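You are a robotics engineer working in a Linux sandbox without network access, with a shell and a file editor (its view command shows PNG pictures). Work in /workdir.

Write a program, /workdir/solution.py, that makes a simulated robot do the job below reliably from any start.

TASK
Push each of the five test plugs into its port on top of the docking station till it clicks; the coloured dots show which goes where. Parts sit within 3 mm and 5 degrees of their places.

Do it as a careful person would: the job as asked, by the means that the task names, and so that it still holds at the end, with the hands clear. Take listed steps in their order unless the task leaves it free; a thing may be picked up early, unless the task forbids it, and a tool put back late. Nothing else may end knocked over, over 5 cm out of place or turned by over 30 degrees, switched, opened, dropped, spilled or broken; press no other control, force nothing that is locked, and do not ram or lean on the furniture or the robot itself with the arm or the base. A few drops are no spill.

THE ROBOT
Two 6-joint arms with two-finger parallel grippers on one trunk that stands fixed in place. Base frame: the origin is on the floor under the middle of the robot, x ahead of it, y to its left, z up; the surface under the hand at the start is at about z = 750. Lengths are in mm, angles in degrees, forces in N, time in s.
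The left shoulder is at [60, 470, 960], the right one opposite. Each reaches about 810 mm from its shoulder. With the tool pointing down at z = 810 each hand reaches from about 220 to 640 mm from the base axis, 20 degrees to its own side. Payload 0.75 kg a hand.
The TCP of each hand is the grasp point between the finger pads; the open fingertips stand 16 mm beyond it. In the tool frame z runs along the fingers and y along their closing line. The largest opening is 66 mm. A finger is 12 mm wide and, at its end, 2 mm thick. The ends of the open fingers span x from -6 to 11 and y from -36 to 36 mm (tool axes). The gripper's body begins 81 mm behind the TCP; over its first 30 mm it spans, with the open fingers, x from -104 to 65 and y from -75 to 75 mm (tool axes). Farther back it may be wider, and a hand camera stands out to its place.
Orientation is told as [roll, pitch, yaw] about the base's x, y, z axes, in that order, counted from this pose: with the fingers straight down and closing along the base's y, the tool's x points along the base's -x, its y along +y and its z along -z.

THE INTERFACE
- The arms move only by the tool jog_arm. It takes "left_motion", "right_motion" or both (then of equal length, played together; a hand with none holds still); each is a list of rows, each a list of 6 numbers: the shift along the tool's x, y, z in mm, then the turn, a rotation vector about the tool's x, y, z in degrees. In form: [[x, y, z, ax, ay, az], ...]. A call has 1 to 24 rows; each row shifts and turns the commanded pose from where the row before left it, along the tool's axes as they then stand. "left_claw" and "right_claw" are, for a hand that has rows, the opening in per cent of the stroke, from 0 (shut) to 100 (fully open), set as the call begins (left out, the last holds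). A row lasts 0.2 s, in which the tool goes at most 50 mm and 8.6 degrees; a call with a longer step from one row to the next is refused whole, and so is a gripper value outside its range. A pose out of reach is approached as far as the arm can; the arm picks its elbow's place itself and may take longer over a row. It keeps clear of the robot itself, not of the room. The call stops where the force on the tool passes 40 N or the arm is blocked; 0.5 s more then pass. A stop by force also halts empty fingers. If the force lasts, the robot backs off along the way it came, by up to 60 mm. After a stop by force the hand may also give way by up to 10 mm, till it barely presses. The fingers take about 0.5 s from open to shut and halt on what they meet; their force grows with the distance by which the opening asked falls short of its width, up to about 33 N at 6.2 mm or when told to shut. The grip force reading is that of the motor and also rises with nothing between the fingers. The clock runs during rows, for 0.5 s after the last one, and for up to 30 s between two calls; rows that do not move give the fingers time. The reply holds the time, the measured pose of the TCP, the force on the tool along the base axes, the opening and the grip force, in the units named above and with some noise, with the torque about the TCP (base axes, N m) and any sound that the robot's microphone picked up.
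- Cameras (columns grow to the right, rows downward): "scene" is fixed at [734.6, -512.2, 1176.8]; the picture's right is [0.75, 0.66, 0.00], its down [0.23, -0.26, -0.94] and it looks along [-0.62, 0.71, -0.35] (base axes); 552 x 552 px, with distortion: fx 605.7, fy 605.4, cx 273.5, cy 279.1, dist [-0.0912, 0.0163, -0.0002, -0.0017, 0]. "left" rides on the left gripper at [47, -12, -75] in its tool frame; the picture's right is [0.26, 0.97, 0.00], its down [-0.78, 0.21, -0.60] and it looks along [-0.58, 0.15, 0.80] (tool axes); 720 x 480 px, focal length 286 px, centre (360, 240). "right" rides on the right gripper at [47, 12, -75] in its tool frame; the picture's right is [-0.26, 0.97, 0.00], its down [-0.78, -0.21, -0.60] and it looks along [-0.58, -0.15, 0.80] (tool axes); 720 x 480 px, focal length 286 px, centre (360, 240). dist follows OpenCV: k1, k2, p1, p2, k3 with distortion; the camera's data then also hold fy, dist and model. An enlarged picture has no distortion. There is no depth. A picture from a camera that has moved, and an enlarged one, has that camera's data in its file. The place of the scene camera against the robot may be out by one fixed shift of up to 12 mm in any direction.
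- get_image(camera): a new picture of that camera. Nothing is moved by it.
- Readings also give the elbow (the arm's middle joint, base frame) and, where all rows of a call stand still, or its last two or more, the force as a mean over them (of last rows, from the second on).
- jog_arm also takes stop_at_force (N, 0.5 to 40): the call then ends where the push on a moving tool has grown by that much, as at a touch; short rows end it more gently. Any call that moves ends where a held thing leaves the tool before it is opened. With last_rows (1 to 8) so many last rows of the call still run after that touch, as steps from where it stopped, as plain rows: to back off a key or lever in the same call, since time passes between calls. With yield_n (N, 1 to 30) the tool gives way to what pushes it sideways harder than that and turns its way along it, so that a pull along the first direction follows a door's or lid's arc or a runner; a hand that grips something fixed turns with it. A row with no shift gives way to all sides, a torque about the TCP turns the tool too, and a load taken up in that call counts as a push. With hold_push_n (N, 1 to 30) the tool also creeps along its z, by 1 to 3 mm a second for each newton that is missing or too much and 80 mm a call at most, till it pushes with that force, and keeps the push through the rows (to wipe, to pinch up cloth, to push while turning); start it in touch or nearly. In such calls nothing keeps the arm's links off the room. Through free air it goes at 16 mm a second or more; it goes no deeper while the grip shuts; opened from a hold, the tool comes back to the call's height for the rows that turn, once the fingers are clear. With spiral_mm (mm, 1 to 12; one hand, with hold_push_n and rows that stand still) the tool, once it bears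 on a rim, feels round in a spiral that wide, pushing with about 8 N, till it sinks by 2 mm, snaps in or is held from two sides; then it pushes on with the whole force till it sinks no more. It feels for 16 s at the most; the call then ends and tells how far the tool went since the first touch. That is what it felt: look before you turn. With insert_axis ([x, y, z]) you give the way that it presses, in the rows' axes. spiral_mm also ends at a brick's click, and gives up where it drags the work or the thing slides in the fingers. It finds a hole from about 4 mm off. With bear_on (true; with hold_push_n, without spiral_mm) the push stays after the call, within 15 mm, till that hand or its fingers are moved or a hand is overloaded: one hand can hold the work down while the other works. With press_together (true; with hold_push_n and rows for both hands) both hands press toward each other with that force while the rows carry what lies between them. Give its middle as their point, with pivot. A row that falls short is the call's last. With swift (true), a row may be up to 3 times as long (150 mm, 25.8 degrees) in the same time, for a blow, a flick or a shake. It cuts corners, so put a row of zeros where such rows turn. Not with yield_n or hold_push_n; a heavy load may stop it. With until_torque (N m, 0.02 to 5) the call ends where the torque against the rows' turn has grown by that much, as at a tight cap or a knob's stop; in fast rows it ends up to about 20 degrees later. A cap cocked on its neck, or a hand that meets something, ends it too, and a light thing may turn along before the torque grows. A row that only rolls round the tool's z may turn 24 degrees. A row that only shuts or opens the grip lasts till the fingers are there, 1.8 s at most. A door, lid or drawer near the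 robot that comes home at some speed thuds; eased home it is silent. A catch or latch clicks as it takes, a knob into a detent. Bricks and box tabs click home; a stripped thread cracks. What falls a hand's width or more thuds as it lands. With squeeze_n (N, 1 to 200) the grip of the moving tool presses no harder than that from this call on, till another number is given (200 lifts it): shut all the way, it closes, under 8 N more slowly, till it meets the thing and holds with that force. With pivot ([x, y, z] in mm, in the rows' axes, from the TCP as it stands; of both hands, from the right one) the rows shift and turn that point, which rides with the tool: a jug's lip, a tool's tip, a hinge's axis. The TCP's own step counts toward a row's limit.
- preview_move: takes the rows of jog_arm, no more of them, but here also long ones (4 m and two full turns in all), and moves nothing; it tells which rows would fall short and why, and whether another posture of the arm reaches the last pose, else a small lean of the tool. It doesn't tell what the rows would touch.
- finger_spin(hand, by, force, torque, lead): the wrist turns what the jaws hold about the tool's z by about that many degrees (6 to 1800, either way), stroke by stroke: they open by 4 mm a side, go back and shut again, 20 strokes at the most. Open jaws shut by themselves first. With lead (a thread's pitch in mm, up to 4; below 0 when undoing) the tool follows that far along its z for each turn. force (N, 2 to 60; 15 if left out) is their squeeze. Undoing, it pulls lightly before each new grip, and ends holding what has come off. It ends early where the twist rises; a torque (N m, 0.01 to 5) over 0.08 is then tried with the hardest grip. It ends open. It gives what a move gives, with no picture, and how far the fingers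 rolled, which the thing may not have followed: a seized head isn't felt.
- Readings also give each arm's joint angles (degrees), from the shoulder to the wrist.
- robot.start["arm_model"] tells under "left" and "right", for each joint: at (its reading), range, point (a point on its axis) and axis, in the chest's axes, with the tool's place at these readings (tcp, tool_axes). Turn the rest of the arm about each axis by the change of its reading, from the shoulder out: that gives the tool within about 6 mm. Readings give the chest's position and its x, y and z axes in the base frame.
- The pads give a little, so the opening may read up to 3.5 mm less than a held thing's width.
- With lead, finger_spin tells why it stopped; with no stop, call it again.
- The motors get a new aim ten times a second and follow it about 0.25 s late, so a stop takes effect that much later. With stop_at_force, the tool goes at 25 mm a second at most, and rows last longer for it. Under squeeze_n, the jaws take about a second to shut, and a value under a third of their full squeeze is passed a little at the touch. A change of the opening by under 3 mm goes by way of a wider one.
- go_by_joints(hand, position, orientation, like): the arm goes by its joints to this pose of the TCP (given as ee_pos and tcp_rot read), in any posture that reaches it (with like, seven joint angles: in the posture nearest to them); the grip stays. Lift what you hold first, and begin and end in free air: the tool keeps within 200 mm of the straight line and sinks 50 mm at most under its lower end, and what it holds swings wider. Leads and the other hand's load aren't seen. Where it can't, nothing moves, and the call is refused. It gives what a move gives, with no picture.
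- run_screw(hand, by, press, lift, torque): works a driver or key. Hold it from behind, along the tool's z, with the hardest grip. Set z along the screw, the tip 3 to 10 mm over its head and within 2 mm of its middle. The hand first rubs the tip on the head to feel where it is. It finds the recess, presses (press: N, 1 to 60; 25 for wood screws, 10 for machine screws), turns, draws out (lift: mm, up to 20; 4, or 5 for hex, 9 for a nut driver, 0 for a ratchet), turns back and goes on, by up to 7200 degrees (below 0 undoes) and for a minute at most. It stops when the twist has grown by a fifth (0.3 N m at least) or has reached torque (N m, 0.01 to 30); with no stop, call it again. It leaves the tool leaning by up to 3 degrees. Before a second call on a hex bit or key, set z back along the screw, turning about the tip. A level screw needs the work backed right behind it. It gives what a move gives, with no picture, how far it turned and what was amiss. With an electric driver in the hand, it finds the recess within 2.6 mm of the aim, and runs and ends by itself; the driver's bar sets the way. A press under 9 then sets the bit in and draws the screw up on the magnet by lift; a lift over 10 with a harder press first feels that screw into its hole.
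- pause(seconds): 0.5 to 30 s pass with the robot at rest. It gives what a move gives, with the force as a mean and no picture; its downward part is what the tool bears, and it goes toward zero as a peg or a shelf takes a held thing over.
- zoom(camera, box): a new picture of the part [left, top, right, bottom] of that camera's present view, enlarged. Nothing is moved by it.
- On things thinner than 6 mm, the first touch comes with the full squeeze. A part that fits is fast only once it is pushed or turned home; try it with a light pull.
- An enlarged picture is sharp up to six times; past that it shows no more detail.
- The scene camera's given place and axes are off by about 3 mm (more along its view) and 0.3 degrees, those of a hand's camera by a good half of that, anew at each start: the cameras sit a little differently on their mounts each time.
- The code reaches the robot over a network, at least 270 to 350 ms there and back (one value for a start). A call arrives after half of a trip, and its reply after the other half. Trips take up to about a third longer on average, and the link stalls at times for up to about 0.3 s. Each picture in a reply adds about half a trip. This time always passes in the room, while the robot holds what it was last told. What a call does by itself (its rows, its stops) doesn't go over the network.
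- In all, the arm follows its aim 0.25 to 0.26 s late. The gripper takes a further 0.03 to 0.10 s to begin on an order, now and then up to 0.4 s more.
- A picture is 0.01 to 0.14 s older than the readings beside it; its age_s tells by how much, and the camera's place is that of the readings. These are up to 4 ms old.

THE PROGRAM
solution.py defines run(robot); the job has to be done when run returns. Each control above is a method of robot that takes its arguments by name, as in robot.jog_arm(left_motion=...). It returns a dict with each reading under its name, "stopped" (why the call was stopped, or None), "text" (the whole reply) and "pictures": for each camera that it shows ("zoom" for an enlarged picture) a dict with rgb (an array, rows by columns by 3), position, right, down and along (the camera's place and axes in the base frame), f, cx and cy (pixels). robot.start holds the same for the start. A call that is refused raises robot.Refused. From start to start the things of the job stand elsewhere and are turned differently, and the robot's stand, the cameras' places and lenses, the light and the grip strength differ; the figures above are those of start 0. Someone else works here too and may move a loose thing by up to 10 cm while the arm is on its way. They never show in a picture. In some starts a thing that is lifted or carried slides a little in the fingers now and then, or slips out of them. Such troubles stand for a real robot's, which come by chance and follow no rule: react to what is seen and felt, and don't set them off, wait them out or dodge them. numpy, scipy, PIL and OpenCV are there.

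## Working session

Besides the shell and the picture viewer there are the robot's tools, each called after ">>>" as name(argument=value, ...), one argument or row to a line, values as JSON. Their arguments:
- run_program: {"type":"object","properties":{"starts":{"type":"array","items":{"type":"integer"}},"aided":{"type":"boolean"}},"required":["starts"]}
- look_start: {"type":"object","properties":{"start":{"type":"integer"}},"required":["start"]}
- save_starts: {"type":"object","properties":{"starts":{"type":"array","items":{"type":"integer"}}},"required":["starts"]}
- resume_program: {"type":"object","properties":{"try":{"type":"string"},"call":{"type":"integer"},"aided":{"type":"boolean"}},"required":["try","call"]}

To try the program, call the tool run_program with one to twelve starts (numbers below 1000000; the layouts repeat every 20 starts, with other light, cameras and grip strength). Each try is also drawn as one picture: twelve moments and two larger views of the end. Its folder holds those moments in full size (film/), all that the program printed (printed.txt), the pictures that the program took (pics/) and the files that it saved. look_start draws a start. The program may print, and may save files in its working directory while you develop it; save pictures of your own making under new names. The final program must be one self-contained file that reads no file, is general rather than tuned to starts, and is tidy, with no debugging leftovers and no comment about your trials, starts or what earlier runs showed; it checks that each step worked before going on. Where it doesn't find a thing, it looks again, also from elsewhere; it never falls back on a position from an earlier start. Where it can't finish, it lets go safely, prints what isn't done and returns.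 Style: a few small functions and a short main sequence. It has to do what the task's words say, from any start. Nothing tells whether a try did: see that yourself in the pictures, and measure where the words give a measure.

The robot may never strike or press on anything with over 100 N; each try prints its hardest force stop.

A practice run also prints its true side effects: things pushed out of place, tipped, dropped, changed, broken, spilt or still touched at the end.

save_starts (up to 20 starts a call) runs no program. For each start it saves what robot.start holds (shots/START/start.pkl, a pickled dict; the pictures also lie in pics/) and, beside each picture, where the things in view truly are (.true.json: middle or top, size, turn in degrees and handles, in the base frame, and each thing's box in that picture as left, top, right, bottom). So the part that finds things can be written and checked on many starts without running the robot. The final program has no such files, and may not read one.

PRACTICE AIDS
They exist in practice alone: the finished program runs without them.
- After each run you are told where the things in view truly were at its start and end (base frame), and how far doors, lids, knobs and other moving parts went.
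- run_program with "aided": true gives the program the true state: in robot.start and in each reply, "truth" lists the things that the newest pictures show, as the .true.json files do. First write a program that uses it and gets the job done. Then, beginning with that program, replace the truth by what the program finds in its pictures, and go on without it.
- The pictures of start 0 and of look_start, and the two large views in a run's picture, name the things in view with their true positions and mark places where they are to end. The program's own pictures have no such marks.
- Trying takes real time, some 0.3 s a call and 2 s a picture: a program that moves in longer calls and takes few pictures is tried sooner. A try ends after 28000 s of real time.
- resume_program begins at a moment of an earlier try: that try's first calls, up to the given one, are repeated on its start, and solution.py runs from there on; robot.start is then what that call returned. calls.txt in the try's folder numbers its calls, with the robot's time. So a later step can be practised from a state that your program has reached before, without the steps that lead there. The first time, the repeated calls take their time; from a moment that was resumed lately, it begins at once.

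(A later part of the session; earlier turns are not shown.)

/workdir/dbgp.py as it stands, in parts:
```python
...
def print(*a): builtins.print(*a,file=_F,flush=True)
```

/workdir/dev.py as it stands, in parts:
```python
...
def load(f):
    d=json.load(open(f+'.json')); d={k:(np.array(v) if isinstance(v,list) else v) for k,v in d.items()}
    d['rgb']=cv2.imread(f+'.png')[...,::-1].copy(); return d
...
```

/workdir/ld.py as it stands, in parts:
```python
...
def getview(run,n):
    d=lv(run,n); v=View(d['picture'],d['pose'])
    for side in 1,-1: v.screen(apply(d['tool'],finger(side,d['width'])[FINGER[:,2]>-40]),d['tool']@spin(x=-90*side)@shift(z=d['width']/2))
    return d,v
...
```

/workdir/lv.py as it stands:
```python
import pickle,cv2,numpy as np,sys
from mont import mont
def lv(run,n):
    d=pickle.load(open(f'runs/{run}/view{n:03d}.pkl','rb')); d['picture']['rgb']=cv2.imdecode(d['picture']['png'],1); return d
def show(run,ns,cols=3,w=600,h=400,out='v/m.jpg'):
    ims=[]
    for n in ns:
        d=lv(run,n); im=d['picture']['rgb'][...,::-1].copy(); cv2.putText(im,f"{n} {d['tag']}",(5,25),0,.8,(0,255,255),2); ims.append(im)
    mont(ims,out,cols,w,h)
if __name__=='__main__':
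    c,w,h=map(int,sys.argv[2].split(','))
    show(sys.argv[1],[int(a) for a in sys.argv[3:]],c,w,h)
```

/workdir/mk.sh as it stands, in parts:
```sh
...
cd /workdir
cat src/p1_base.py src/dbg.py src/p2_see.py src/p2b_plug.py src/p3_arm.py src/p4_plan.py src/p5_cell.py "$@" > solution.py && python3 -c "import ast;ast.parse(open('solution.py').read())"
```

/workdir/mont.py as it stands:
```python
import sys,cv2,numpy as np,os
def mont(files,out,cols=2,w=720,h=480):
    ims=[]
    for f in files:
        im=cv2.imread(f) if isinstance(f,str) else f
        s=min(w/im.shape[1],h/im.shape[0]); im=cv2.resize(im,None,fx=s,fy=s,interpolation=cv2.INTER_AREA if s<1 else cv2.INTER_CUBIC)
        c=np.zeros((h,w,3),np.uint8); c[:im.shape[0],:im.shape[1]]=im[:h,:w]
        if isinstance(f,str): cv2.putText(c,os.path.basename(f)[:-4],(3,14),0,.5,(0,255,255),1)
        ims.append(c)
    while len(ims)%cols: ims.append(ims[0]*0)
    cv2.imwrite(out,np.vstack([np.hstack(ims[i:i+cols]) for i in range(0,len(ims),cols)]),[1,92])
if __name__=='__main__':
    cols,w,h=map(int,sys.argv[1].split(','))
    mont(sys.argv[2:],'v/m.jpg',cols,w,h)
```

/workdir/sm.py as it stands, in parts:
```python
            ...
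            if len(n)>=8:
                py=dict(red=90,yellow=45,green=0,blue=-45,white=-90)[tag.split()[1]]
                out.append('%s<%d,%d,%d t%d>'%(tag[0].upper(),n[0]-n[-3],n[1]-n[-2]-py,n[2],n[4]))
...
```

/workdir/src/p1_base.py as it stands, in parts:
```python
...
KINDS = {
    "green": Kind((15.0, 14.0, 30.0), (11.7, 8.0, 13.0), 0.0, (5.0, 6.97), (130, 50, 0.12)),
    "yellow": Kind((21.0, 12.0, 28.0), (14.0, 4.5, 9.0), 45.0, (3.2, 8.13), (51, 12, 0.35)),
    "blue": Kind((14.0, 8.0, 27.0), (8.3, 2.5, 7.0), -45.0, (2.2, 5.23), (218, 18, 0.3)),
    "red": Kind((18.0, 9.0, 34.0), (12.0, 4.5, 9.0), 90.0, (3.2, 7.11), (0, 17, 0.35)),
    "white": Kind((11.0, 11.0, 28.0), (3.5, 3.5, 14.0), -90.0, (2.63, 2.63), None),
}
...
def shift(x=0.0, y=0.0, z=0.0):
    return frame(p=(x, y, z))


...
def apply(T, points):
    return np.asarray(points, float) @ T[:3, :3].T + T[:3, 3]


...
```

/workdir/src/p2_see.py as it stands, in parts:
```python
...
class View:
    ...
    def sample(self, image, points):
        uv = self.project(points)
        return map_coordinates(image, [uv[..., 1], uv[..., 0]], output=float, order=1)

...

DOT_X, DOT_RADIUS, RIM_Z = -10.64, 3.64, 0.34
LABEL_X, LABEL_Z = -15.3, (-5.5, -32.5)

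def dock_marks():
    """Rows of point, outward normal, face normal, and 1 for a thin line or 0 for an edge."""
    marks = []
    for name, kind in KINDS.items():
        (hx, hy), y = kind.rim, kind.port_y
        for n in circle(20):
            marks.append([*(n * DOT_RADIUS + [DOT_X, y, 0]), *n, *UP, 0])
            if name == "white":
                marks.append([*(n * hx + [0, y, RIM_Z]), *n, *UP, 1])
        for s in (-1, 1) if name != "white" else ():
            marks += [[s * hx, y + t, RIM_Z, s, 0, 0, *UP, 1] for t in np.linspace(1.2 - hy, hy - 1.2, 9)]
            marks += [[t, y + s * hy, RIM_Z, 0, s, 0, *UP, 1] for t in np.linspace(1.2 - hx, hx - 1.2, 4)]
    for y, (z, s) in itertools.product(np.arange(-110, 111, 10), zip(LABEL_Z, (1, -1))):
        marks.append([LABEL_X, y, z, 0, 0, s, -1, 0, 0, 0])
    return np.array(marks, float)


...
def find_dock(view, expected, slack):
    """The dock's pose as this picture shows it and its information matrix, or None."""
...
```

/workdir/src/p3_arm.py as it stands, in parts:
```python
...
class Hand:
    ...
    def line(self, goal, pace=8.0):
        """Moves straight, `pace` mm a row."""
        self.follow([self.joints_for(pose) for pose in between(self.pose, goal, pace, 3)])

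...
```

View /workdir/v/a.jpg

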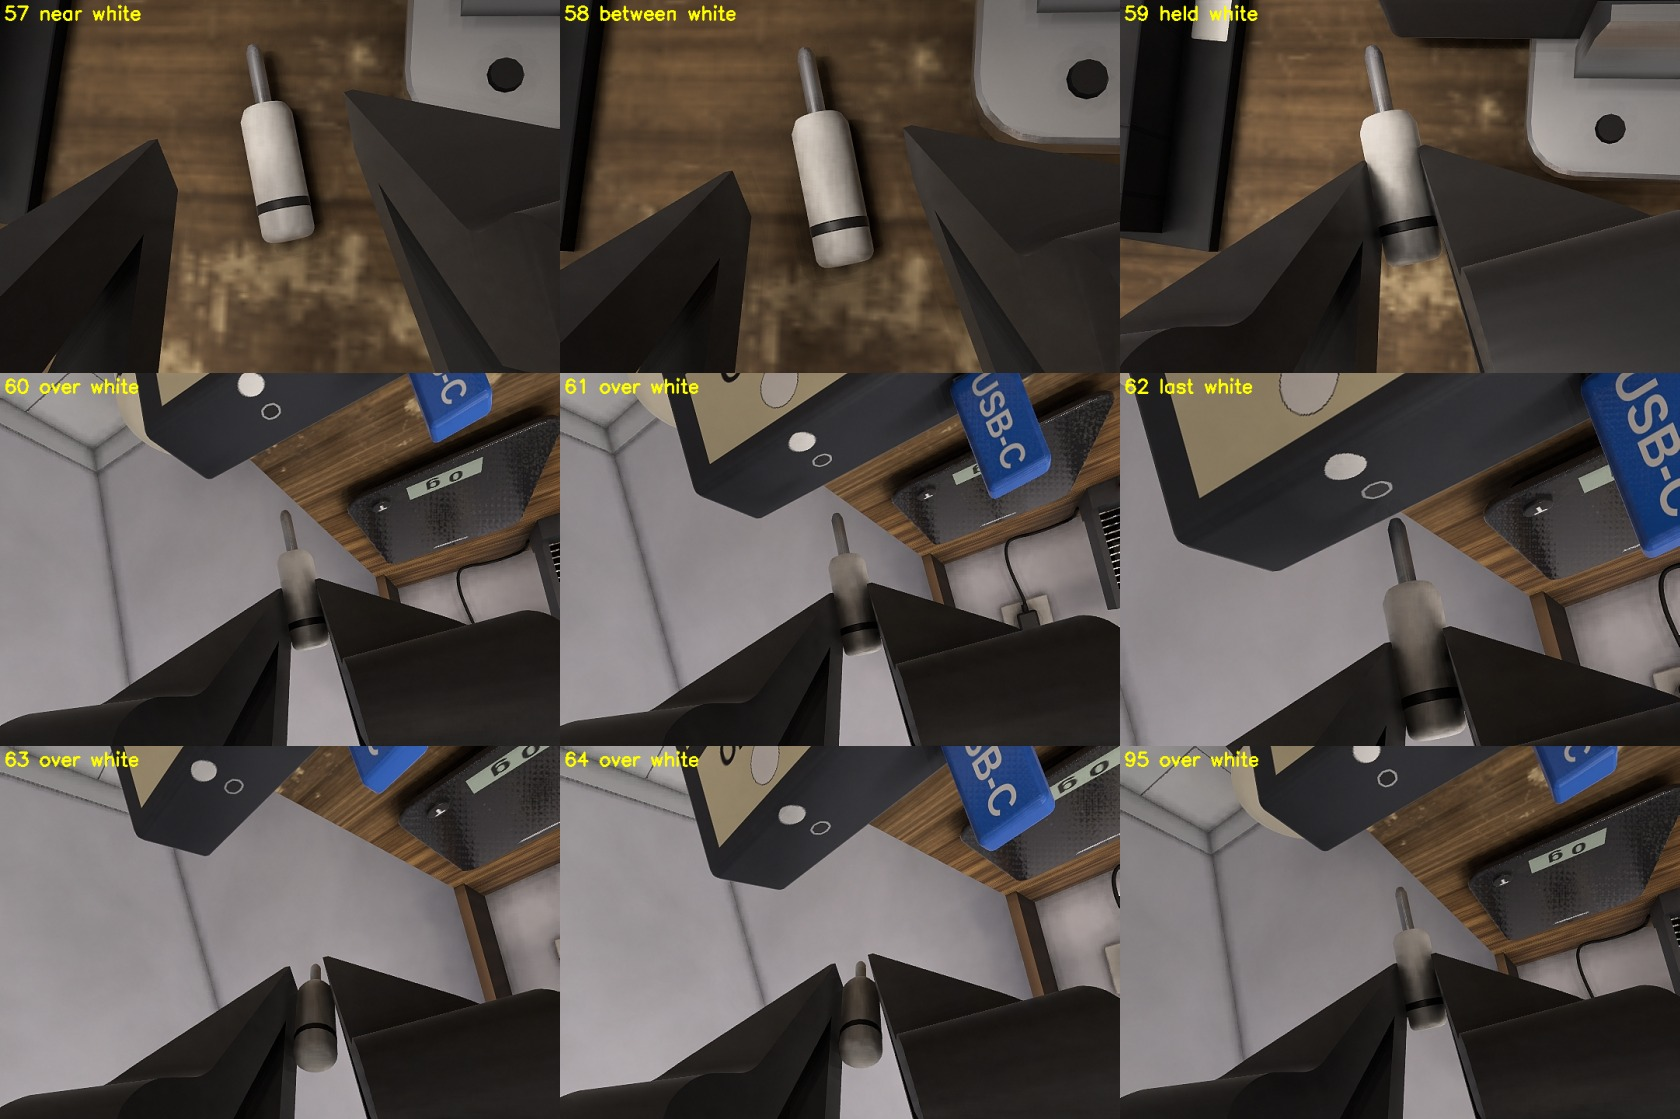

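View /workdir/v/b.jpg

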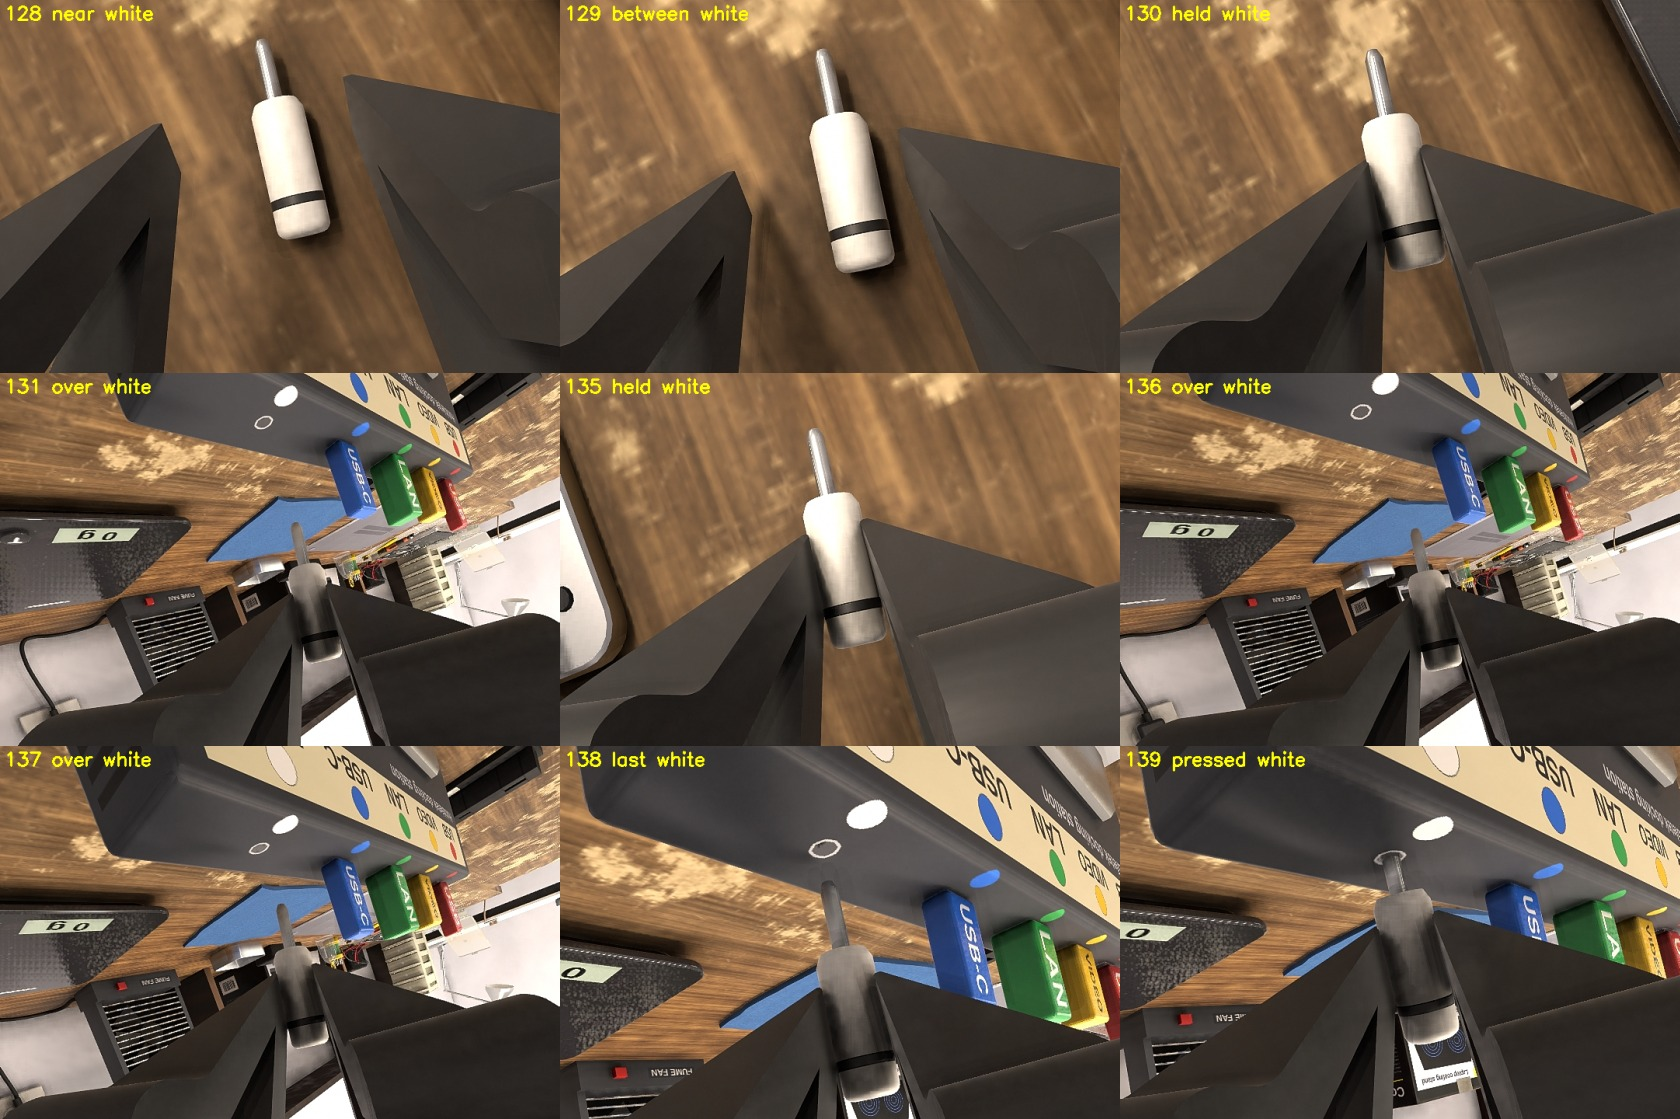

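```bash
cd /workdir; python3 lv.py 014_start15 3,560,373 14 46 69 103 159 160 163 220 445; cp v/m.jpg v/a.jpg; python3 sm.py 014_start3 | cut -c1-250 | head -24; grep -h "TRUTH" runs/014_start1[1268]/dbg.txt | tail -0; for s in 11 15 16 18 3 12; do grep -A3 "== inspect" runs/014_start$s/dbg.txt >/dev/null; tail -30 runs/014_start$s/dbg.txt | grep TRUTH | tail -5 | cut -c8-90; done; ls runs/014_start15 | grep -v view; ls shots | head -30
```

```text
##### 014_start3 g: it was not where it had been. | The yellow plug: it was not where it had been. | The yellow plug: it was not where it had been. | The yellow plug: it was not where it had been. | The yellow plug: it was not where it had been. | Th
fing76 fing68 cost 7.81 6 
84.8 GREEN l c3 lean45 z835 str564: near(v18 1.04) d3°7mm bet0.73 off[0,0,0] hel0.83 ove0.94 port124(2) ove0.94 port71(1) L<0,-2,861 t1> FELT TT [0, 0, -12] P<-1,-1,845 t3> !err[1, -1, 8] 
159.2 BLUE r c2 lean20 z836 str370: near(v25 1.07) d0°6mm bet0.90 off[0,0,0] hel0.59 ove0.90 port53(5) ove0.94 port44(1) L<-1,4,854 t2> FELT TT [1, -1, -5] P<-1,0,847 t4> 
228.2 WHITE r c14 lean90 z756 str489: near(v32 1.06) d0°6mm bet0.82 off[0,-2,-1] hel0.73 dow0.40(v35 6°2mm) !err[2, 1, 7] 
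283.4 WHITE r c4 lean50 z836 str272: near(v36 1.00) d4°4mm bet0.80 off[-1,0,0] hel0.52(v38 9°3mm) ove0.27(v39 4°2mm) ove0.33(v39 3°2mm) port28(5) ove0.32(v40 9°4mm) ove0.37(v40 26°4mm) port50(2) L<-9,1,861 t31> !reach FELT FF [-4, 1, -8] !reach PUSH1
347.8 WHITE r c36 lean85 z756 str441: !err[-3, -1, -8] dow0.51(v43 13°6mm) 
371.6 WHITE r c4 lean50 z836 str274: near(v44 0.99) d6°3mm bet0.79 off[0,2,0] hel0.64 ove0.46(v47 1°1mm) port26(1) ove0.51(v48 2°1mm) port58(0) L<3,2,861 t3> FELT TT [-1, 1, -13] P<0,1,843 t2> 
424.6 YELLOW l c11 lean110 z760 str479: near(v51 0.77) d58°5mm **FAILED yellow it lies otherwise than it seemed** 
447.5 YELLOW l c13 lean90 z756 str387: near(v52 1.17) d16°3mm **FAILED yellow it lies otherwise than it seemed** 
463.6 YELLOW l c10 lean90 z756 str388: near(v53 0.72) d16°5mm **FAILED yellow it lies otherwise than it seemed** 
479.6 YELLOW l c20 lean110 z756 str385: near(v54 0.74) d0°0mm bet0.75 off[0,0,2] hel0.78(v56 5°3mm) dow0.87 
525.2 YELLOW r c7 lean50 z836 str396: !err[3, 4, 8] near(v58 0.00) !err[1, -5, -7] **FAILED yellow it was not where it had been** 
656.9 YELLOW r c7 lean50 z836 str396: near(v78 0.00) !err[1, 1, 8] !err[-1, 0, -10] **FAILED yellow it was not where it had been** 
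780.0 YELLOW r c7 lean50 z836 str396: near(v98 0.00) !err[0, -1, -8] **FAILED yellow it was not where it had been** 
904.5 YELLOW r c7 lean50 z836 str396: near(v118 0.00) !err[4, 2, -6] **FAILED yellow it was not where it had been** 
1028.2 YELLOW r c7 lean50 z836 str396: near(v138 0.00) !err[1, -3, -8] **FAILED yellow it was not where it had been** 
1153.5 RED l c0 lean20 z836 str558: near(v158 1.06) d1°2mm bet0.96 off[-1,0,0] hel0.95 ove0.91 port79(5) ove0.95 port41(0) L<0,-5,860 t0> FELT TT [-1, 0, -7] P<-2,-1,849 t3> ins_b1.01(z4) ins_g0.91(z2) ins_r0.99(z2) ins_w0.76(z3) 
1226.3 YELLOW r c7 lean50 z836 str391: near(v170 0.00) **FAILED yellow it was not where it had been** 
1355.1 YELLOW r c7 lean50 z836 str391: near(v190 0.00) **FAILED yellow it was not where it had been** 
1477.5 YELLOW r c7 lean50 z836 str391: near(v210 0.00) !err[-1, -2, -8] **FAILED yellow it was not where it had been** 
1600.3 YELLOW r c7 lean50 z836 str391: near(v230 0.00) !err[1, 1, -7] **FAILED yellow it was not where it had been** 
1723.6 YELLOW r c7 lean50 z836 str391: near(v250 0.00) **FAILED yellow it was not where it had been** 
1846.6 YELLOW r c7 lean50 z836 str391: near(v270 0.00) **FAILED yellow it was not where it had been** 
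   TRUTH [([460.0, -150.0, 847.0], 92.0, 5)] dock [[460.0, -108.0, 797.0]]
   TRUTH [([460.0, -107.0, 845.0], 90.0, 0)] dock [[460.0, -108.0, 797.0]]
   TRUTH [([460.0, -20.0, 850.0], -90.0, 0)] dock [[460.0, -108.0, 797.0]]
   TRUTH [([459.0, -195.0, 843.0], -147.0, 1)] dock [[460.0, -108.0, 797.0]]
   TRUTH [([460.0, -63.0, 846.0], -90.0, 0)] dock [[460.0, -108.0, 797.0]]
   TRUTH [([360.0, -241.0, 848.0], 89.0, 8)] dock [[360.0, -199.0, 797.0]]
   TRUTH [([360.0, -199.0, 845.0], -90.0, 2)] dock [[360.0, -199.0, 797.0]]
   TRUTH [([360.0, -109.0, 850.0], 91.0, 8)] dock [[360.0, -199.0, 797.0]]
   TRUTH [([360.0, -287.0, 843.0], 157.0, 1)] dock [[360.0, -199.0, 797.0]]
   TRUTH [([360.0, -155.0, 846.0], 90.0, 1)] dock [[360.0, -199.0, 797.0]]
   TRUTH [([460.0, -140.0, 848.0], 89.0, 3)] dock [[460.0, -97.0, 797.0]]
   TRUTH [([460.0, -97.0, 845.0], 91.0, 1)] dock [[460.0, -97.0, 797.0]]
   TRUTH [([460.0, -8.0, 849.0], -91.0, 4)] dock [[460.0, -97.0, 797.0]]
   TRUTH [([460.0, -52.0, 846.0], -89.0, 3)] dock [[460.0, -97.0, 797.0]]
   TRUTH [([360.0, -142.0, 847.0], -91.0, 1)] dock [[360.0, -98.0, 797.0]]
   TRUTH [([360.0, -98.0, 845.0], 90.0, 1)] dock [[360.0, -98.0, 797.0]]
   TRUTH [([360.0, -10.0, 849.0], 90.0, 3)] dock [[360.0, -98.0, 797.0]]
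   TRUTH [([360.0, -186.0, 843.0], 33.0, 0)] dock [[360.0, -98.0, 797.0]]
   TRUTH [([360.0, -54.0, 846.0], 90.0, 2)] dock [[360.0, -98.0, 797.0]]
   TRUTH [([360.0, -189.0, 847.0], 90.0, 1)] dock [[360.0, -145.0, 797.0]]
   TRUTH [([360.0, -145.0, 845.0], -89.0, 1)] dock [[360.0, -145.0, 797.0]]
   TRUTH [([360.0, -56.0, 849.0], -90.0, 2)] dock [[360.0, -145.0, 797.0]]
   TRUTH [([360.0, -233.0, 843.0], 82.0, 0)] dock [[360.0, -145.0, 797.0]]
   TRUTH [([410.0, -240.0, 847.0], 90.0, 2)] dock [[410.0, -196.0, 797.0]]
   TRUTH [([410.0, -196.0, 845.0], 90.0, 0)] dock [[410.0, -196.0, 797.0]]
   TRUTH [([410.0, -109.0, 850.0], 90.0, 3)] dock [[410.0, -196.0, 797.0]]
   TRUTH [([410.0, -152.0, 846.0], 89.0, 1)] dock [[410.0, -196.0, 797.0]]
calls.txt
dbg.txt
film
film.png
pics
printed.txt
solution.py
0
1
10
11
12
13
14
15
16
17
18
19
2
3
4
5
6
7
8
9
```

View /workdir/v/a.jpg

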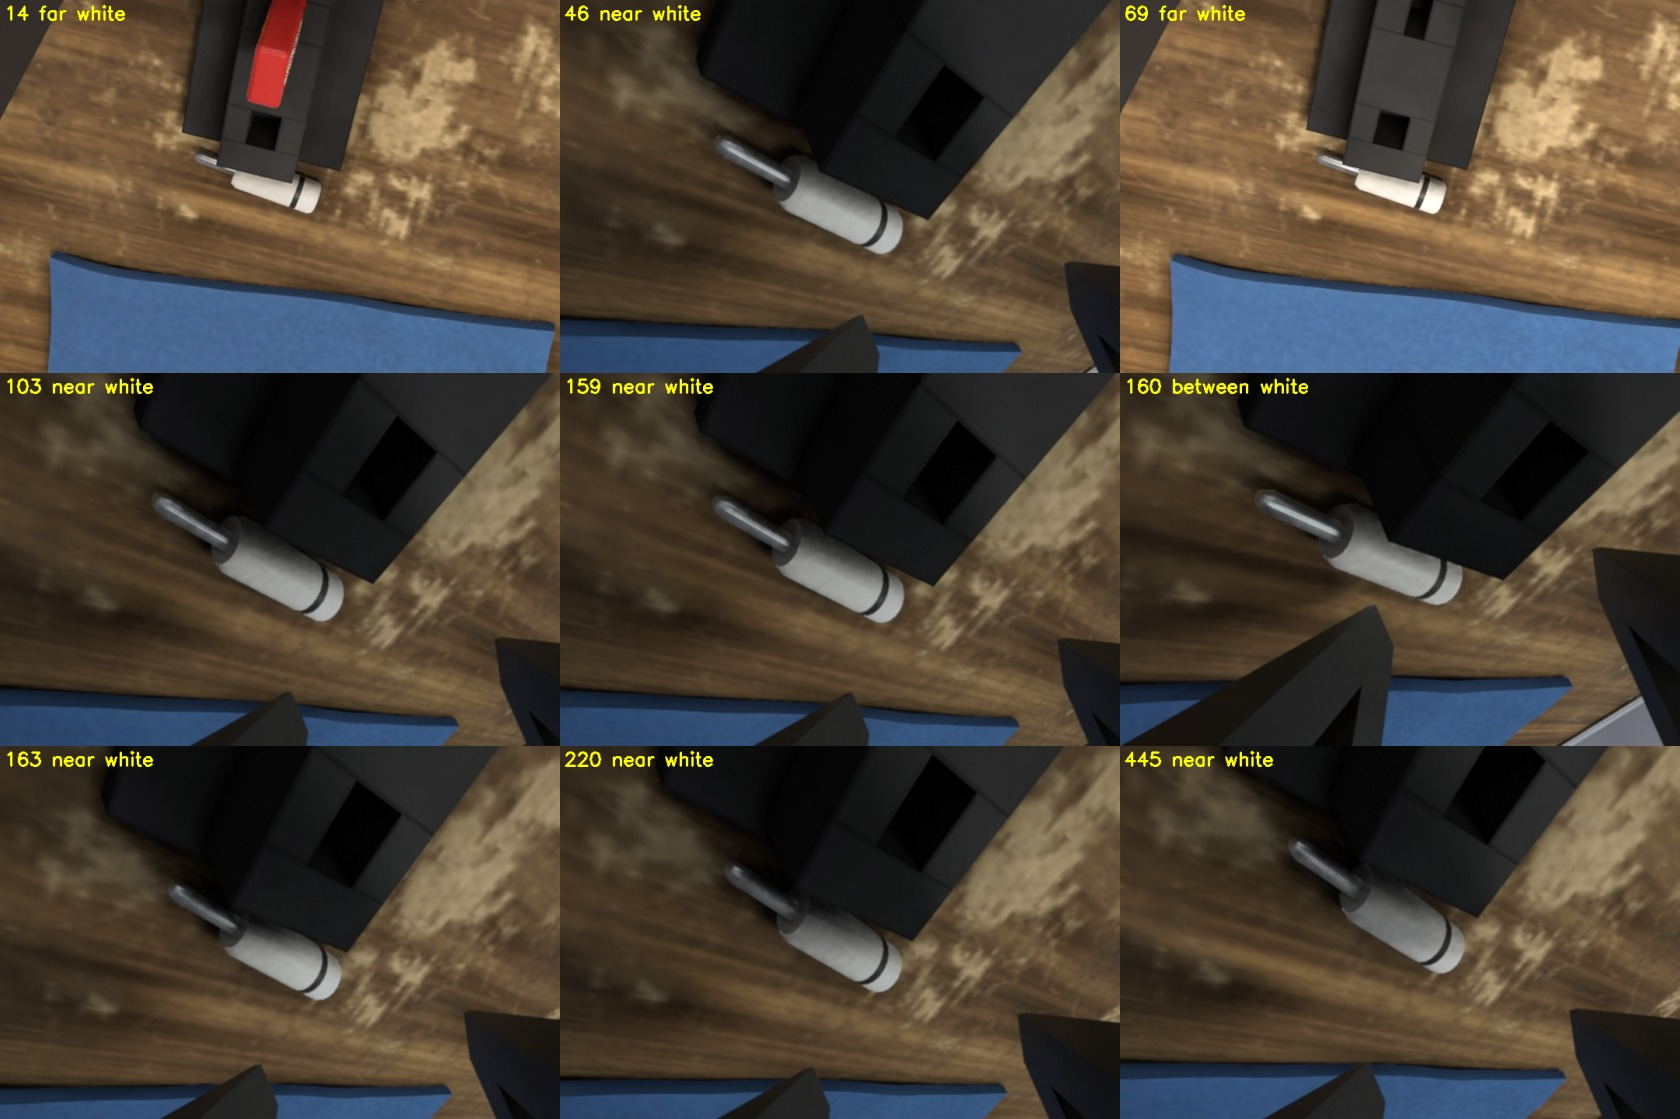

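```bash
cd /workdir; ls start0 start0/pics shots/0 shots/0/pics; cat shots/0/pics/*scene*.true.json | head -c 2500; echo; for r in 013_start0 013_start12 012_start0 011_start0 010_start9; do echo $r; grep TRUTH runs/$r/dbg.txt | tail -5 | cut -c8-90; done; python3 - <<'E'
import pickle,numpy as np,json,glob
np.set_printoptions(precision=2,suppress=True,linewidth=200)
for s in range(20):
    st=pickle.load(open(f'shots/{s}/start.pkl','rb')); p=st['pictures']['scene']
    t=json.load(open(glob.glob(f'shots/{s}/pics/*scene*.true.json')[0]))
    t=t if isinstance(t,list) else t.get('things',t)
    d=[x for x in t if 'dock' in x['name']]
    print(s,np.array(p['position']),np.array(p['along']),p['f'],d[0].get('centre') if d else None, d[0].get('size') if d else None,d[0].get('yaw') if d else None)
E
```

```text
shots/0:
pics
start.pkl

shots/0/pics:
000_left.json
000_left.png
000_left.true.json
000_right.json
000_right.png
000_right.true.json
000_scene.json
000_scene.png
000_scene.true.json

start0:
pics

start0/pics:
000_left.json
000_left.png
000_right.json
000_right.png
000_scene.json
000_scene.png
{"time_s": 0.0, "things": [{"name": "red usb test plug", "centre": [421.0, 27.0, 784.0], "size": [18.0, 9.0, 43.0], "yaw": 1.0, "tilt": 0, "foot_top_z": [763.0, 806.0], "box": [371, 398, 389, 430]}, {"name": "yellow video test plug", "centre": [241.0, 34.0, 768.0], "size": [21.0, 12.0, 37.0], "yaw": -62.0, "tilt": 0, "foot_top_z": [750.0, 787.0], "box": [262, 362, 274, 392]}, {"name": "green network test plug", "centre": [481.0, 89.0, 771.0], "size": [15.0, 14.0, 43.0], "yaw": 102.0, "tilt": 0, "foot_top_z": [750.0, 793.0], "box": [441, 403, 458, 440]}, {"name": "blue charging test plug", "centre": [341.0, 27.0, 783.0], "size": [14.0, 8.0, 34.0], "yaw": 1.0, "tilt": 0, "foot_top_z":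 [765.0, 800.0], "box": [324, 382, 330, 405]}, {"name": "white audio test plug", "centre": [331.0, 192.0, 755.0], "size": [11.0, 11.0, 42.0], "yaw": 160.0, "tilt": 90, "foot_top_z": [750.0, 761.0], "box": [374, 358, 398, 369]}, {"name": "docking station", "centre": [360.0, -145.0, 797.0], "size": [250.0, 30.0, 78.0], "yaw": -90.0, "tilt": 0, "foot_top_z": [758.0, 836.0], "box": [128, 374, 324, 559]}, {"name": "test plug rack", "centre": [381.0, 27.0, 761.0], "size": [200.0, 52.0, 22.0], "yaw": 1.0, "tilt": 0, "foot_top_z": [750.0, 772.0], "box": [322, 399, 434, 473]}, {"name": "kitchen scale tare button", "centre": [584.0, -240.0, 769.0], "handles": [[584.0, -240.0, 771.0]], "moves": "slides", "axis": [0.0, 0.0, -1.0], "now": -0.0, "shut_open": [0.0, 2.0]}, {"name": "microfibre cloth", "centre": [613.0, 88.0, 753.0], "corners": [[708.0, 10.0, 753.0], [689.0, 186.0, 753.0], [512.0, 168.0, 753.0], [532.0, -8.0, 753.0]], "top_z": 755.0, "box": [448, 414, 559, 543]}, {"name": "kitchen scale", "centre": [670.0, -185.0, 759.0], "size": [170.0, 220.0, 18.0], "yaw": -90.0, "tilt": 0, "foot_top_z": [750.0, 768.0], "box": [420, 553, 465, 565]}, {"name": "laptop bottom cover", "centre": [610.0, 393.0, 752.0], "size": [309.0, 217.0, 4.0], "yaw": -95.0, "tilt": 0, "foot_top_z": [750.0, 754.0], "box": [505, 342, 560, 411]}]}
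013_start0
   TRUTH [([359.0, -200.0, 847.0], 90.0, 2)] dock [[360.0, -155.0, 797.0]]
   TRUTH [([360.0, -155.0, 845.0], 89.0, 2)] dock [[360.0, -155.0, 797.0]]
   TRUTH [([360.0, -67.0, 849.0], -91.0, 2)] dock [[360.0, -155.0, 797.0]]
   TRUTH [([359.0, -243.0, 844.0], 82.0, 1)] dock [[360.0, -155.0, 797.0]]
   TRUTH [([360.0, -111.0, 846.0], -90.0, 1)] dock [[360.0, -155.0, 797.0]]
013_start12
   TRUTH [([284.0, -129.0, 755.0], 116.0, 90)] dock [[410.0, -196.0, 797.0]]
   TRUTH [([409.0, -241.0, 847.0], 89.0, 2)] dock [[410.0, -196.0, 797.0]]
   TRUTH [([410.0, -196.0, 845.0], 89.0, 0)] dock [[410.0, -196.0, 797.0]]
   TRUTH [([409.0, -109.0, 849.0], 91.0, 2)] dock [[410.0, -196.0, 797.0]]
   TRUTH [([409.0, -152.0, 846.0], 89.0, 1)] dock [[410.0, -196.0, 797.0]]
012_start0
011_start0
010_start9
0 [ 734.6 -512.2 1176.8] [-0.62  0.71 -0.35] 605.7 [360.0, -145.0, 797.0] [250.0, 30.0, 78.0] -90.0
1 [ 417.  -749.3 1231.4] [-0.18  0.9  -0.39] 670.7 [360.0, -145.0, 797.0] [250.0, 30.0, 78.0] -90.0
2 [ 729.2 -617.8 1257.9] [-0.46  0.76 -0.45] 665.1 [460.0, -145.0, 797.0] [250.0, 30.0, 78.0] -90.0
3 [-198.8 -496.6 1188.2] [ 0.69  0.66 -0.31] 658.0 [360.0, -145.0, 797.0] [250.0, 30.0, 78.0] -90.0
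4 [ 353.9  832.3 1253.7] [-0.16 -0.89 -0.42] 670.7 [360.0, -45.0, 797.0] [250.0, 30.0, 78.0] -90.0
5 [ 317.9 -583.6 1216.1] [-0.05  0.91 -0.41] 659.8 [360.0, -45.0, 797.0] [250.0, 30.0, 78.0] -90.0
6 [ 666.6 -704.9 1169.1] [-0.45  0.83 -0.33] 645.9 [410.0, -195.0, 797.0] [250.0, 30.0, 78.0] -90.0
7 [ 314.9   95.4 1653.8] [-0.05 -0.13 -0.99] 669.4 [410.0, -95.0, 797.0] [250.0, 30.0, 78.0] -90.0
8 [ 624.1 -637.  1078.3] [-0.41  0.9  -0.17] 625.3 [410.0, -95.0, 797.0] [250.0, 30.0, 78.0] -90.0
9 [ 521.  -694.2 1237.4] [-0.32  0.85 -0.41] 670.7 [360.0, -145.0, 797.0] [250.0, 30.0, 78.0] -90.0
10 [ 564.2 -668.5 1141.7] [-0.39  0.88 -0.28] 663.3 [360.0, -145.0, 797.0] [250.0, 30.0, 78.0] -90.0
11 [ 919. -469. 1151.] [-0.71  0.65 -0.27] 659.6 [460.0, -95.0, 797.0] [250.0, 30.0, 78.0] -90.0
12 [ 765.6 -592.3 1183.7] [-0.58  0.73 -0.35] 669.6 [410.0, -195.0, 797.0] [250.0, 30.0, 78.0] -90.0
13 [ 717.8 -515.2 1231.3] [-0.56  0.69 -0.46] 632.2 [410.0, -145.0, 797.0] [250.0, 30.0, 78.0] -90.0
14 [-190.4 -488.4 1199.5] [ 0.64  0.69 -0.33] 557.1 [360.0, -145.0, 797.0] [250.0, 30.0, 78.0] -90.0
15 [ 422.2  601.  1139.5] [-0.24 -0.92 -0.29] 618.4 [360.0, -195.0, 797.0] [250.0, 30.0, 78.0] -90.0
16 [ 986.2 -347.3 1201.7] [-0.75  0.52 -0.4 ] 616.6 [460.0, -95.0, 797.0] [250.0, 30.0, 78.0] -90.0
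17 [ 497.6 -711.9 1200.4] [-0.29  0.88 -0.37] 670.7 [360.0, -145.0, 797.0] [250.0, 30.0, 78.0] -90.0
18 [ 772.4  527.1 1157.7] [-0.66 -0.66 -0.37] 622.3 [360.0, -95.0, 797.0] [250.0, 30.0, 78.0] -90.0
19 [ 796.1 -450.5 1175.9] [-0.7   0.64 -0.32] 645.7 [360.0, -95.0, 797.0] [250.0, 30.0, 78.0] -90.0
```

View /workdir/start0/pics/000_right.png

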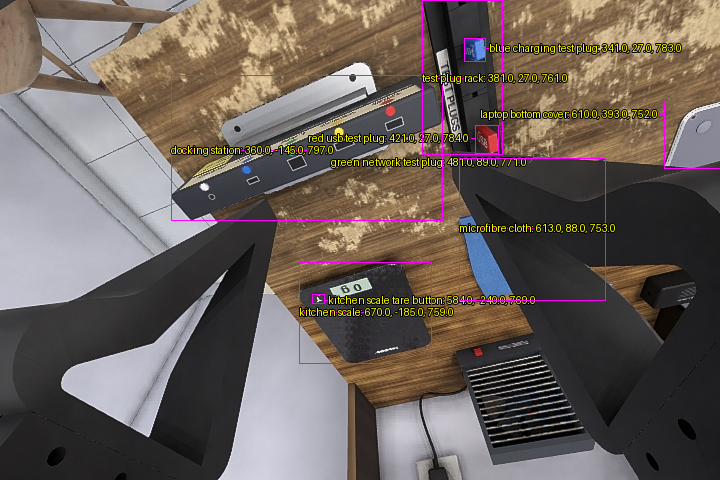

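```bash
cd /workdir; cat > t40.py <<'E'
exec(open('ld.py').read())
import sys
ims=[]
for run,n in (('014_start18',3),('014_start18',6),('014_start11',3),('014_start16',4)):
    d,v=getview(run,n)
    t=[t for t in d['truth'] if 'dock' in t['name']][0]
    f=find_dock(v,shift(*t['centre'][:2],836),70)
    D=f[0]
    k=5
    ys,xs=np.meshgrid(np.arange(-140,140,1/k),np.arange(-22,22,1/k))
    P=apply(D,np.stack([xs,ys,0*xs],-1))
    im=np.stack([v.sample(v.rgb[...,c],P) for c in (2,1,0)],-1)
    im=(255*(im/255)**.6).astype(np.uint8).copy()
    for y in -125,125: cv2.line(im,(int((y+140)*k),0),(int((y+140)*k),60),(0,0,255),1)
    for y in -125*45/44,125*45/44: cv2.line(im,(int((y+140)*k),160),(int((y+140)*k),220),(0,255,0),1)
    for x in -15,15: cv2.line(im,(0,int((x+22)*k)),(200,int((x+22)*k)),(0,0,255),1)
    ims.append(im); print(d['tag'],D[:3,3])
cv2.imwrite('v/m.jpg',np.vstack(ims))
E
python3 t40.py
```

```text
dock [358.35 -88.58 833.12]
dock [366.14 -97.7  827.92]
dock [462.65 -97.   830.99]
dock [465.76 -94.58 835.26]
```

View /workdir/v/m.jpg

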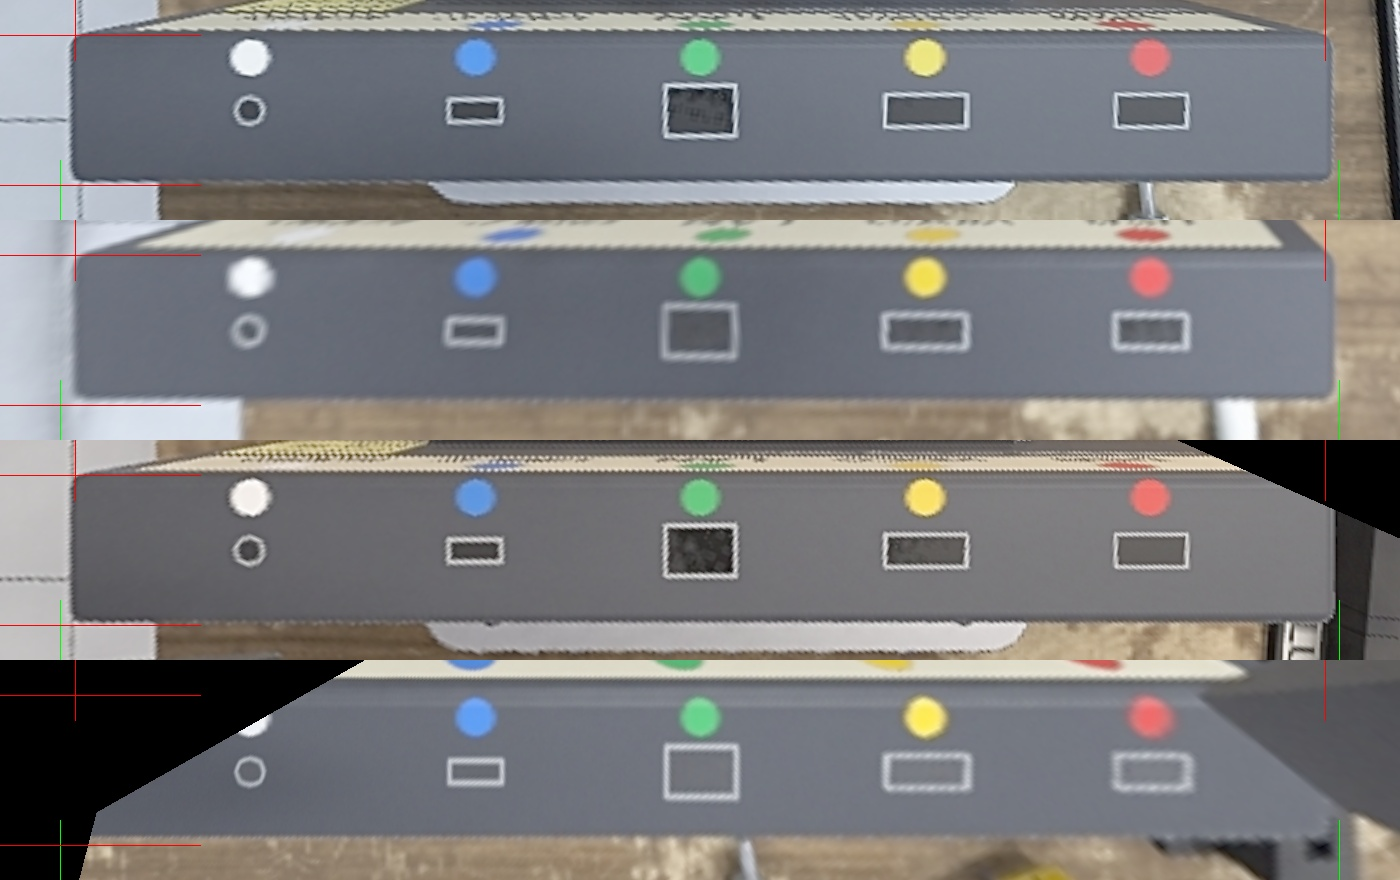

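```bash
cd /workdir; cp -r src src_old2; python3 - <<'E'
import re
p='src/p1_base.py'; s=open(p).read()
s=s.replace('0.0, (5.0, 6.97)','0.0, (4.9, 6.8)').replace('45.0, (3.2, 8.13), (51','44.0, (3.15, 7.95), (51').replace('-45.0, (2.2, 5.23)','-44.0, (2.15, 5.1)').replace('90.0, (3.2, 7.11)','88.0, (3.15, 6.95)').replace('-90.0, (2.63, 2.63)','-88.0, (2.57, 2.57)')
open(p,'w').write(s)
p='src/p2_see.py'; s=open(p).read()
s=s.replace('-10.64, 3.64, 0.34','-10.4, 3.56, 0.33').replace('-15.3, (-5.5, -32.5)','-15.0, (-5.4, -31.8)').replace('np.arange(-110, 111, 10)','np.linspace(-107, 107, 23)')
open(p,'w').write(s)
s=open('sm.py').read().replace('red=90,yellow=45,green=0,blue=-45,white=-90','red=88,yellow=44,green=0,blue=-44,white=-88'); open('sm.py','w').write(s)
E
grep -n "Kind((" src/p1_base.py; cat src/e_press.py; awk '$0~/ (36[0-9]|37[0-9])\.[0-9]/' runs/014_start15/calls.txt | cut -c1-130 | head -20; head -5 runs/014_start15/calls.txt | cut -c1-200; grep -n "^ 3[56][0-9]\.\|^ 37[0-9]\." runs/014_start15/dbg.txt | cut -c1-170 | tail -22
```

```text
27:    "green": Kind((15.0, 14.0, 30.0), (11.7, 8.0, 13.0), 0.0, (4.9, 6.8), (130, 50, 0.12)),
28:    "yellow": Kind((21.0, 12.0, 28.0), (14.0, 4.5, 9.0), 44.0, (3.15, 7.95), (51, 12, 0.35)),
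29:    "blue": Kind((14.0, 8.0, 27.0), (8.3, 2.5, 7.0), -44.0, (2.15, 5.1), (218, 18, 0.3)),
30:    "red": Kind((18.0, 9.0, 34.0), (12.0, 4.5, 9.0), 88.0, (3.15, 6.95), (0, 17, 0.35)),
31:    "white": Kind((11.0, 11.0, 28.0), (3.5, 3.5, 14.0), -88.0, (2.57, 2.57), None),

def run(robot):
    cell = Cell(robot)
    hand = cell.left
    for h in cell.hands: h.find_fingers()
    cell.learn_dock()
    hand.grip(0)
    tip = np.array([5, 0, 16.0])
    for x, y, z, lean in [(450, 200, 750, 50), (*apply(cell.dock, [0, 22, 0]), 45)]:
        p = np.array([x, y, z]); d = p - hand.chain.shoulder
        out = spin(z=np.degrees(np.arctan2(d[1], d[0])))
        pose = shift(*p) @ out @ spin(y=-lean) @ frame(DOWN) @ shift(*-tip)
        tag('lean %d stretch %d' % (lean, hand.chain.stretch(pose)))
        cell.travel(hand, shift(z=40) @ pose)
        def show(what, r, T0, q0):
            g = gap(hand.pose, T0)
            trace('  ', what, 'tip', (apply(hand.pose, tip) - apply(T0, tip)) @ out[:3, :3], 'rot', g[:3] @ out[:3, :3], 'dq', hand.q - q0, 'F', np.array(r['left_force']) @ out[:3, :3], 'T', np.array(r['left_ft_torque']) @ out[:3, :3], 'z', apply(hand.pose, tip)[2])
        for opt in (dict(hold_push_n=10), dict(hold_push_n=20), dict(hold_push_n=10, spiral_mm=2), dict(hold_push_n=20, spiral_mm=2), None):
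            hand.line(shift(z=30) @ pose); hand.line(shift(z=18) @ pose); hand.line(shift(z=8) @ pose)
            T0, q0 = hand.pose, hand.q
            if opt:
                r = hand.jog([[0.0] * 6] * (2 if 'spiral_mm' in opt else 15), insert_axis=(-hand.pose[2, :3]).tolist(), **opt)
                show(opt, r, T0, q0)
                r = hand.jog([[0.0] * 6] * 2); show('after', r, T0, q0)
                hand.pull = np.zeros(6)
            else:
                for k in range(9):
                    r = hand.jog([[*(-2.5 * T0[2, :3]), 0, 0, 0]] * 2 + [[0.0] * 6] * 2)
                    trace('      e', hand.chain.inverse(shift(z=-5 * (k + 1)) @ T0) - hand.q)
                    show('plain %d' % (5 * k + 5), r, T0, q0)
                    if r['stopped']: break
                hand.jog([[*(10 * T0[2, :3]), 0, 0, 0]] * 5)
163 362.3 s jog_arm
164 363.8 s jog_arm
165 366.5 s jog_arm
166 368.1 s jog_arm
167 368.4 s zoom
168 370.8 s jog_arm
169 372.5 s jog_arm
170 374.7 s jog_arm
171 378.2 s jog_arm
172 379.6 s jog_arm
1 0.3 s zoom
2 0.9 s zoom
3 6.9 s jog_arm
4 8.1 s jog_arm
5 11.2 s jog_arm
416: 359.6       jog r 2 {'hold_push_n': 10, 'spiral_mm': 4, 'insert_axis': [0.5576057171122465, 0.18569565743536146, 0.8090692189593776]} [ 353.98 -106.16  874.66] F [ 1
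417: 359.6    FELT red True False [ 0.93  5.08 -5.92] [ 2.78 -2.67 -0.69]
418: 362.3       jog r 9  [ 354.19 -107.19  872.12] F [-0.5  3.  11. ] w 7.9  
419: 362.3    pushed 15 [ 0.5  -0.35 -0.2  -1.33 -0.6   0.4 ]
420: 363.8       jog r 3  [ 354.4  -107.1   871.83] F [ 4.6  7.1 -5.3] w 7.9  
421: 363.8    PUSHED red 15 False [-0.37  2.37 -8.81]
422: 366.5       jog r 9  [ 355.6  -108.01  871.12] F [ 9.4 11.  25.8] w 8.0  
423: 366.5    pushed 24 [ 0.89 -0.21 -0.35  0.55  1.12  2.29]
424: 368.1       jog r 3  [ 355.6  -108.31  871.12] F [ 4.7  7.  -2.4] w 7.9  heard: snap
425: 368.1    PUSHED red 24 True [ 0.7   1.53 -9.53]
426: 368.1 == pressed red
427: 368.1    [view 45 right f=661]
428: 368.1    TRUTH [([359.0, -106.0, 850.0], 94.0, 10)] dock [[360.0, -197.0, 797.0]]
429: 370.8       jog r 5 {'right_claw': 19.696969696969695} [ 355.4  -108.72  871.51] F [ 4.3  5.3 -2.4] w 13.2  
430: 372.5       jog r 3 {'right_claw': 30.303030303030305} [ 355.51 -109.22  871.51] F [ 4.3  4.5 -2.4] w 20.0  
431: 374.7       jog r 6  [ 354.84 -110.56  901.97] F [-0.8  0.1 -7.2] w 20.0  
432: 374.7       follow right xyz [-0.69 -1.29  0.49] stretch 427.16
433: 374.7 PLAN white right 24.14 open 42.0 lean 130.0 [ 493.33 -274.73  755.5 ] stretch 538.52
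434: 378.2       jog r 1 {'right_claw': 63.63636363636363} [ 355.92 -110.57  904.64] F [ 3.6  4.1 -4.5] w 42.2  
435: 379.6       jog r 2  [ 355.67 -110.59  931.6 ] F [-1.9  0.6 -7.4] w 42.2  
436: 379.6       follow right xyz [-0.29 -0.   -1.05] stretch 436.63
```

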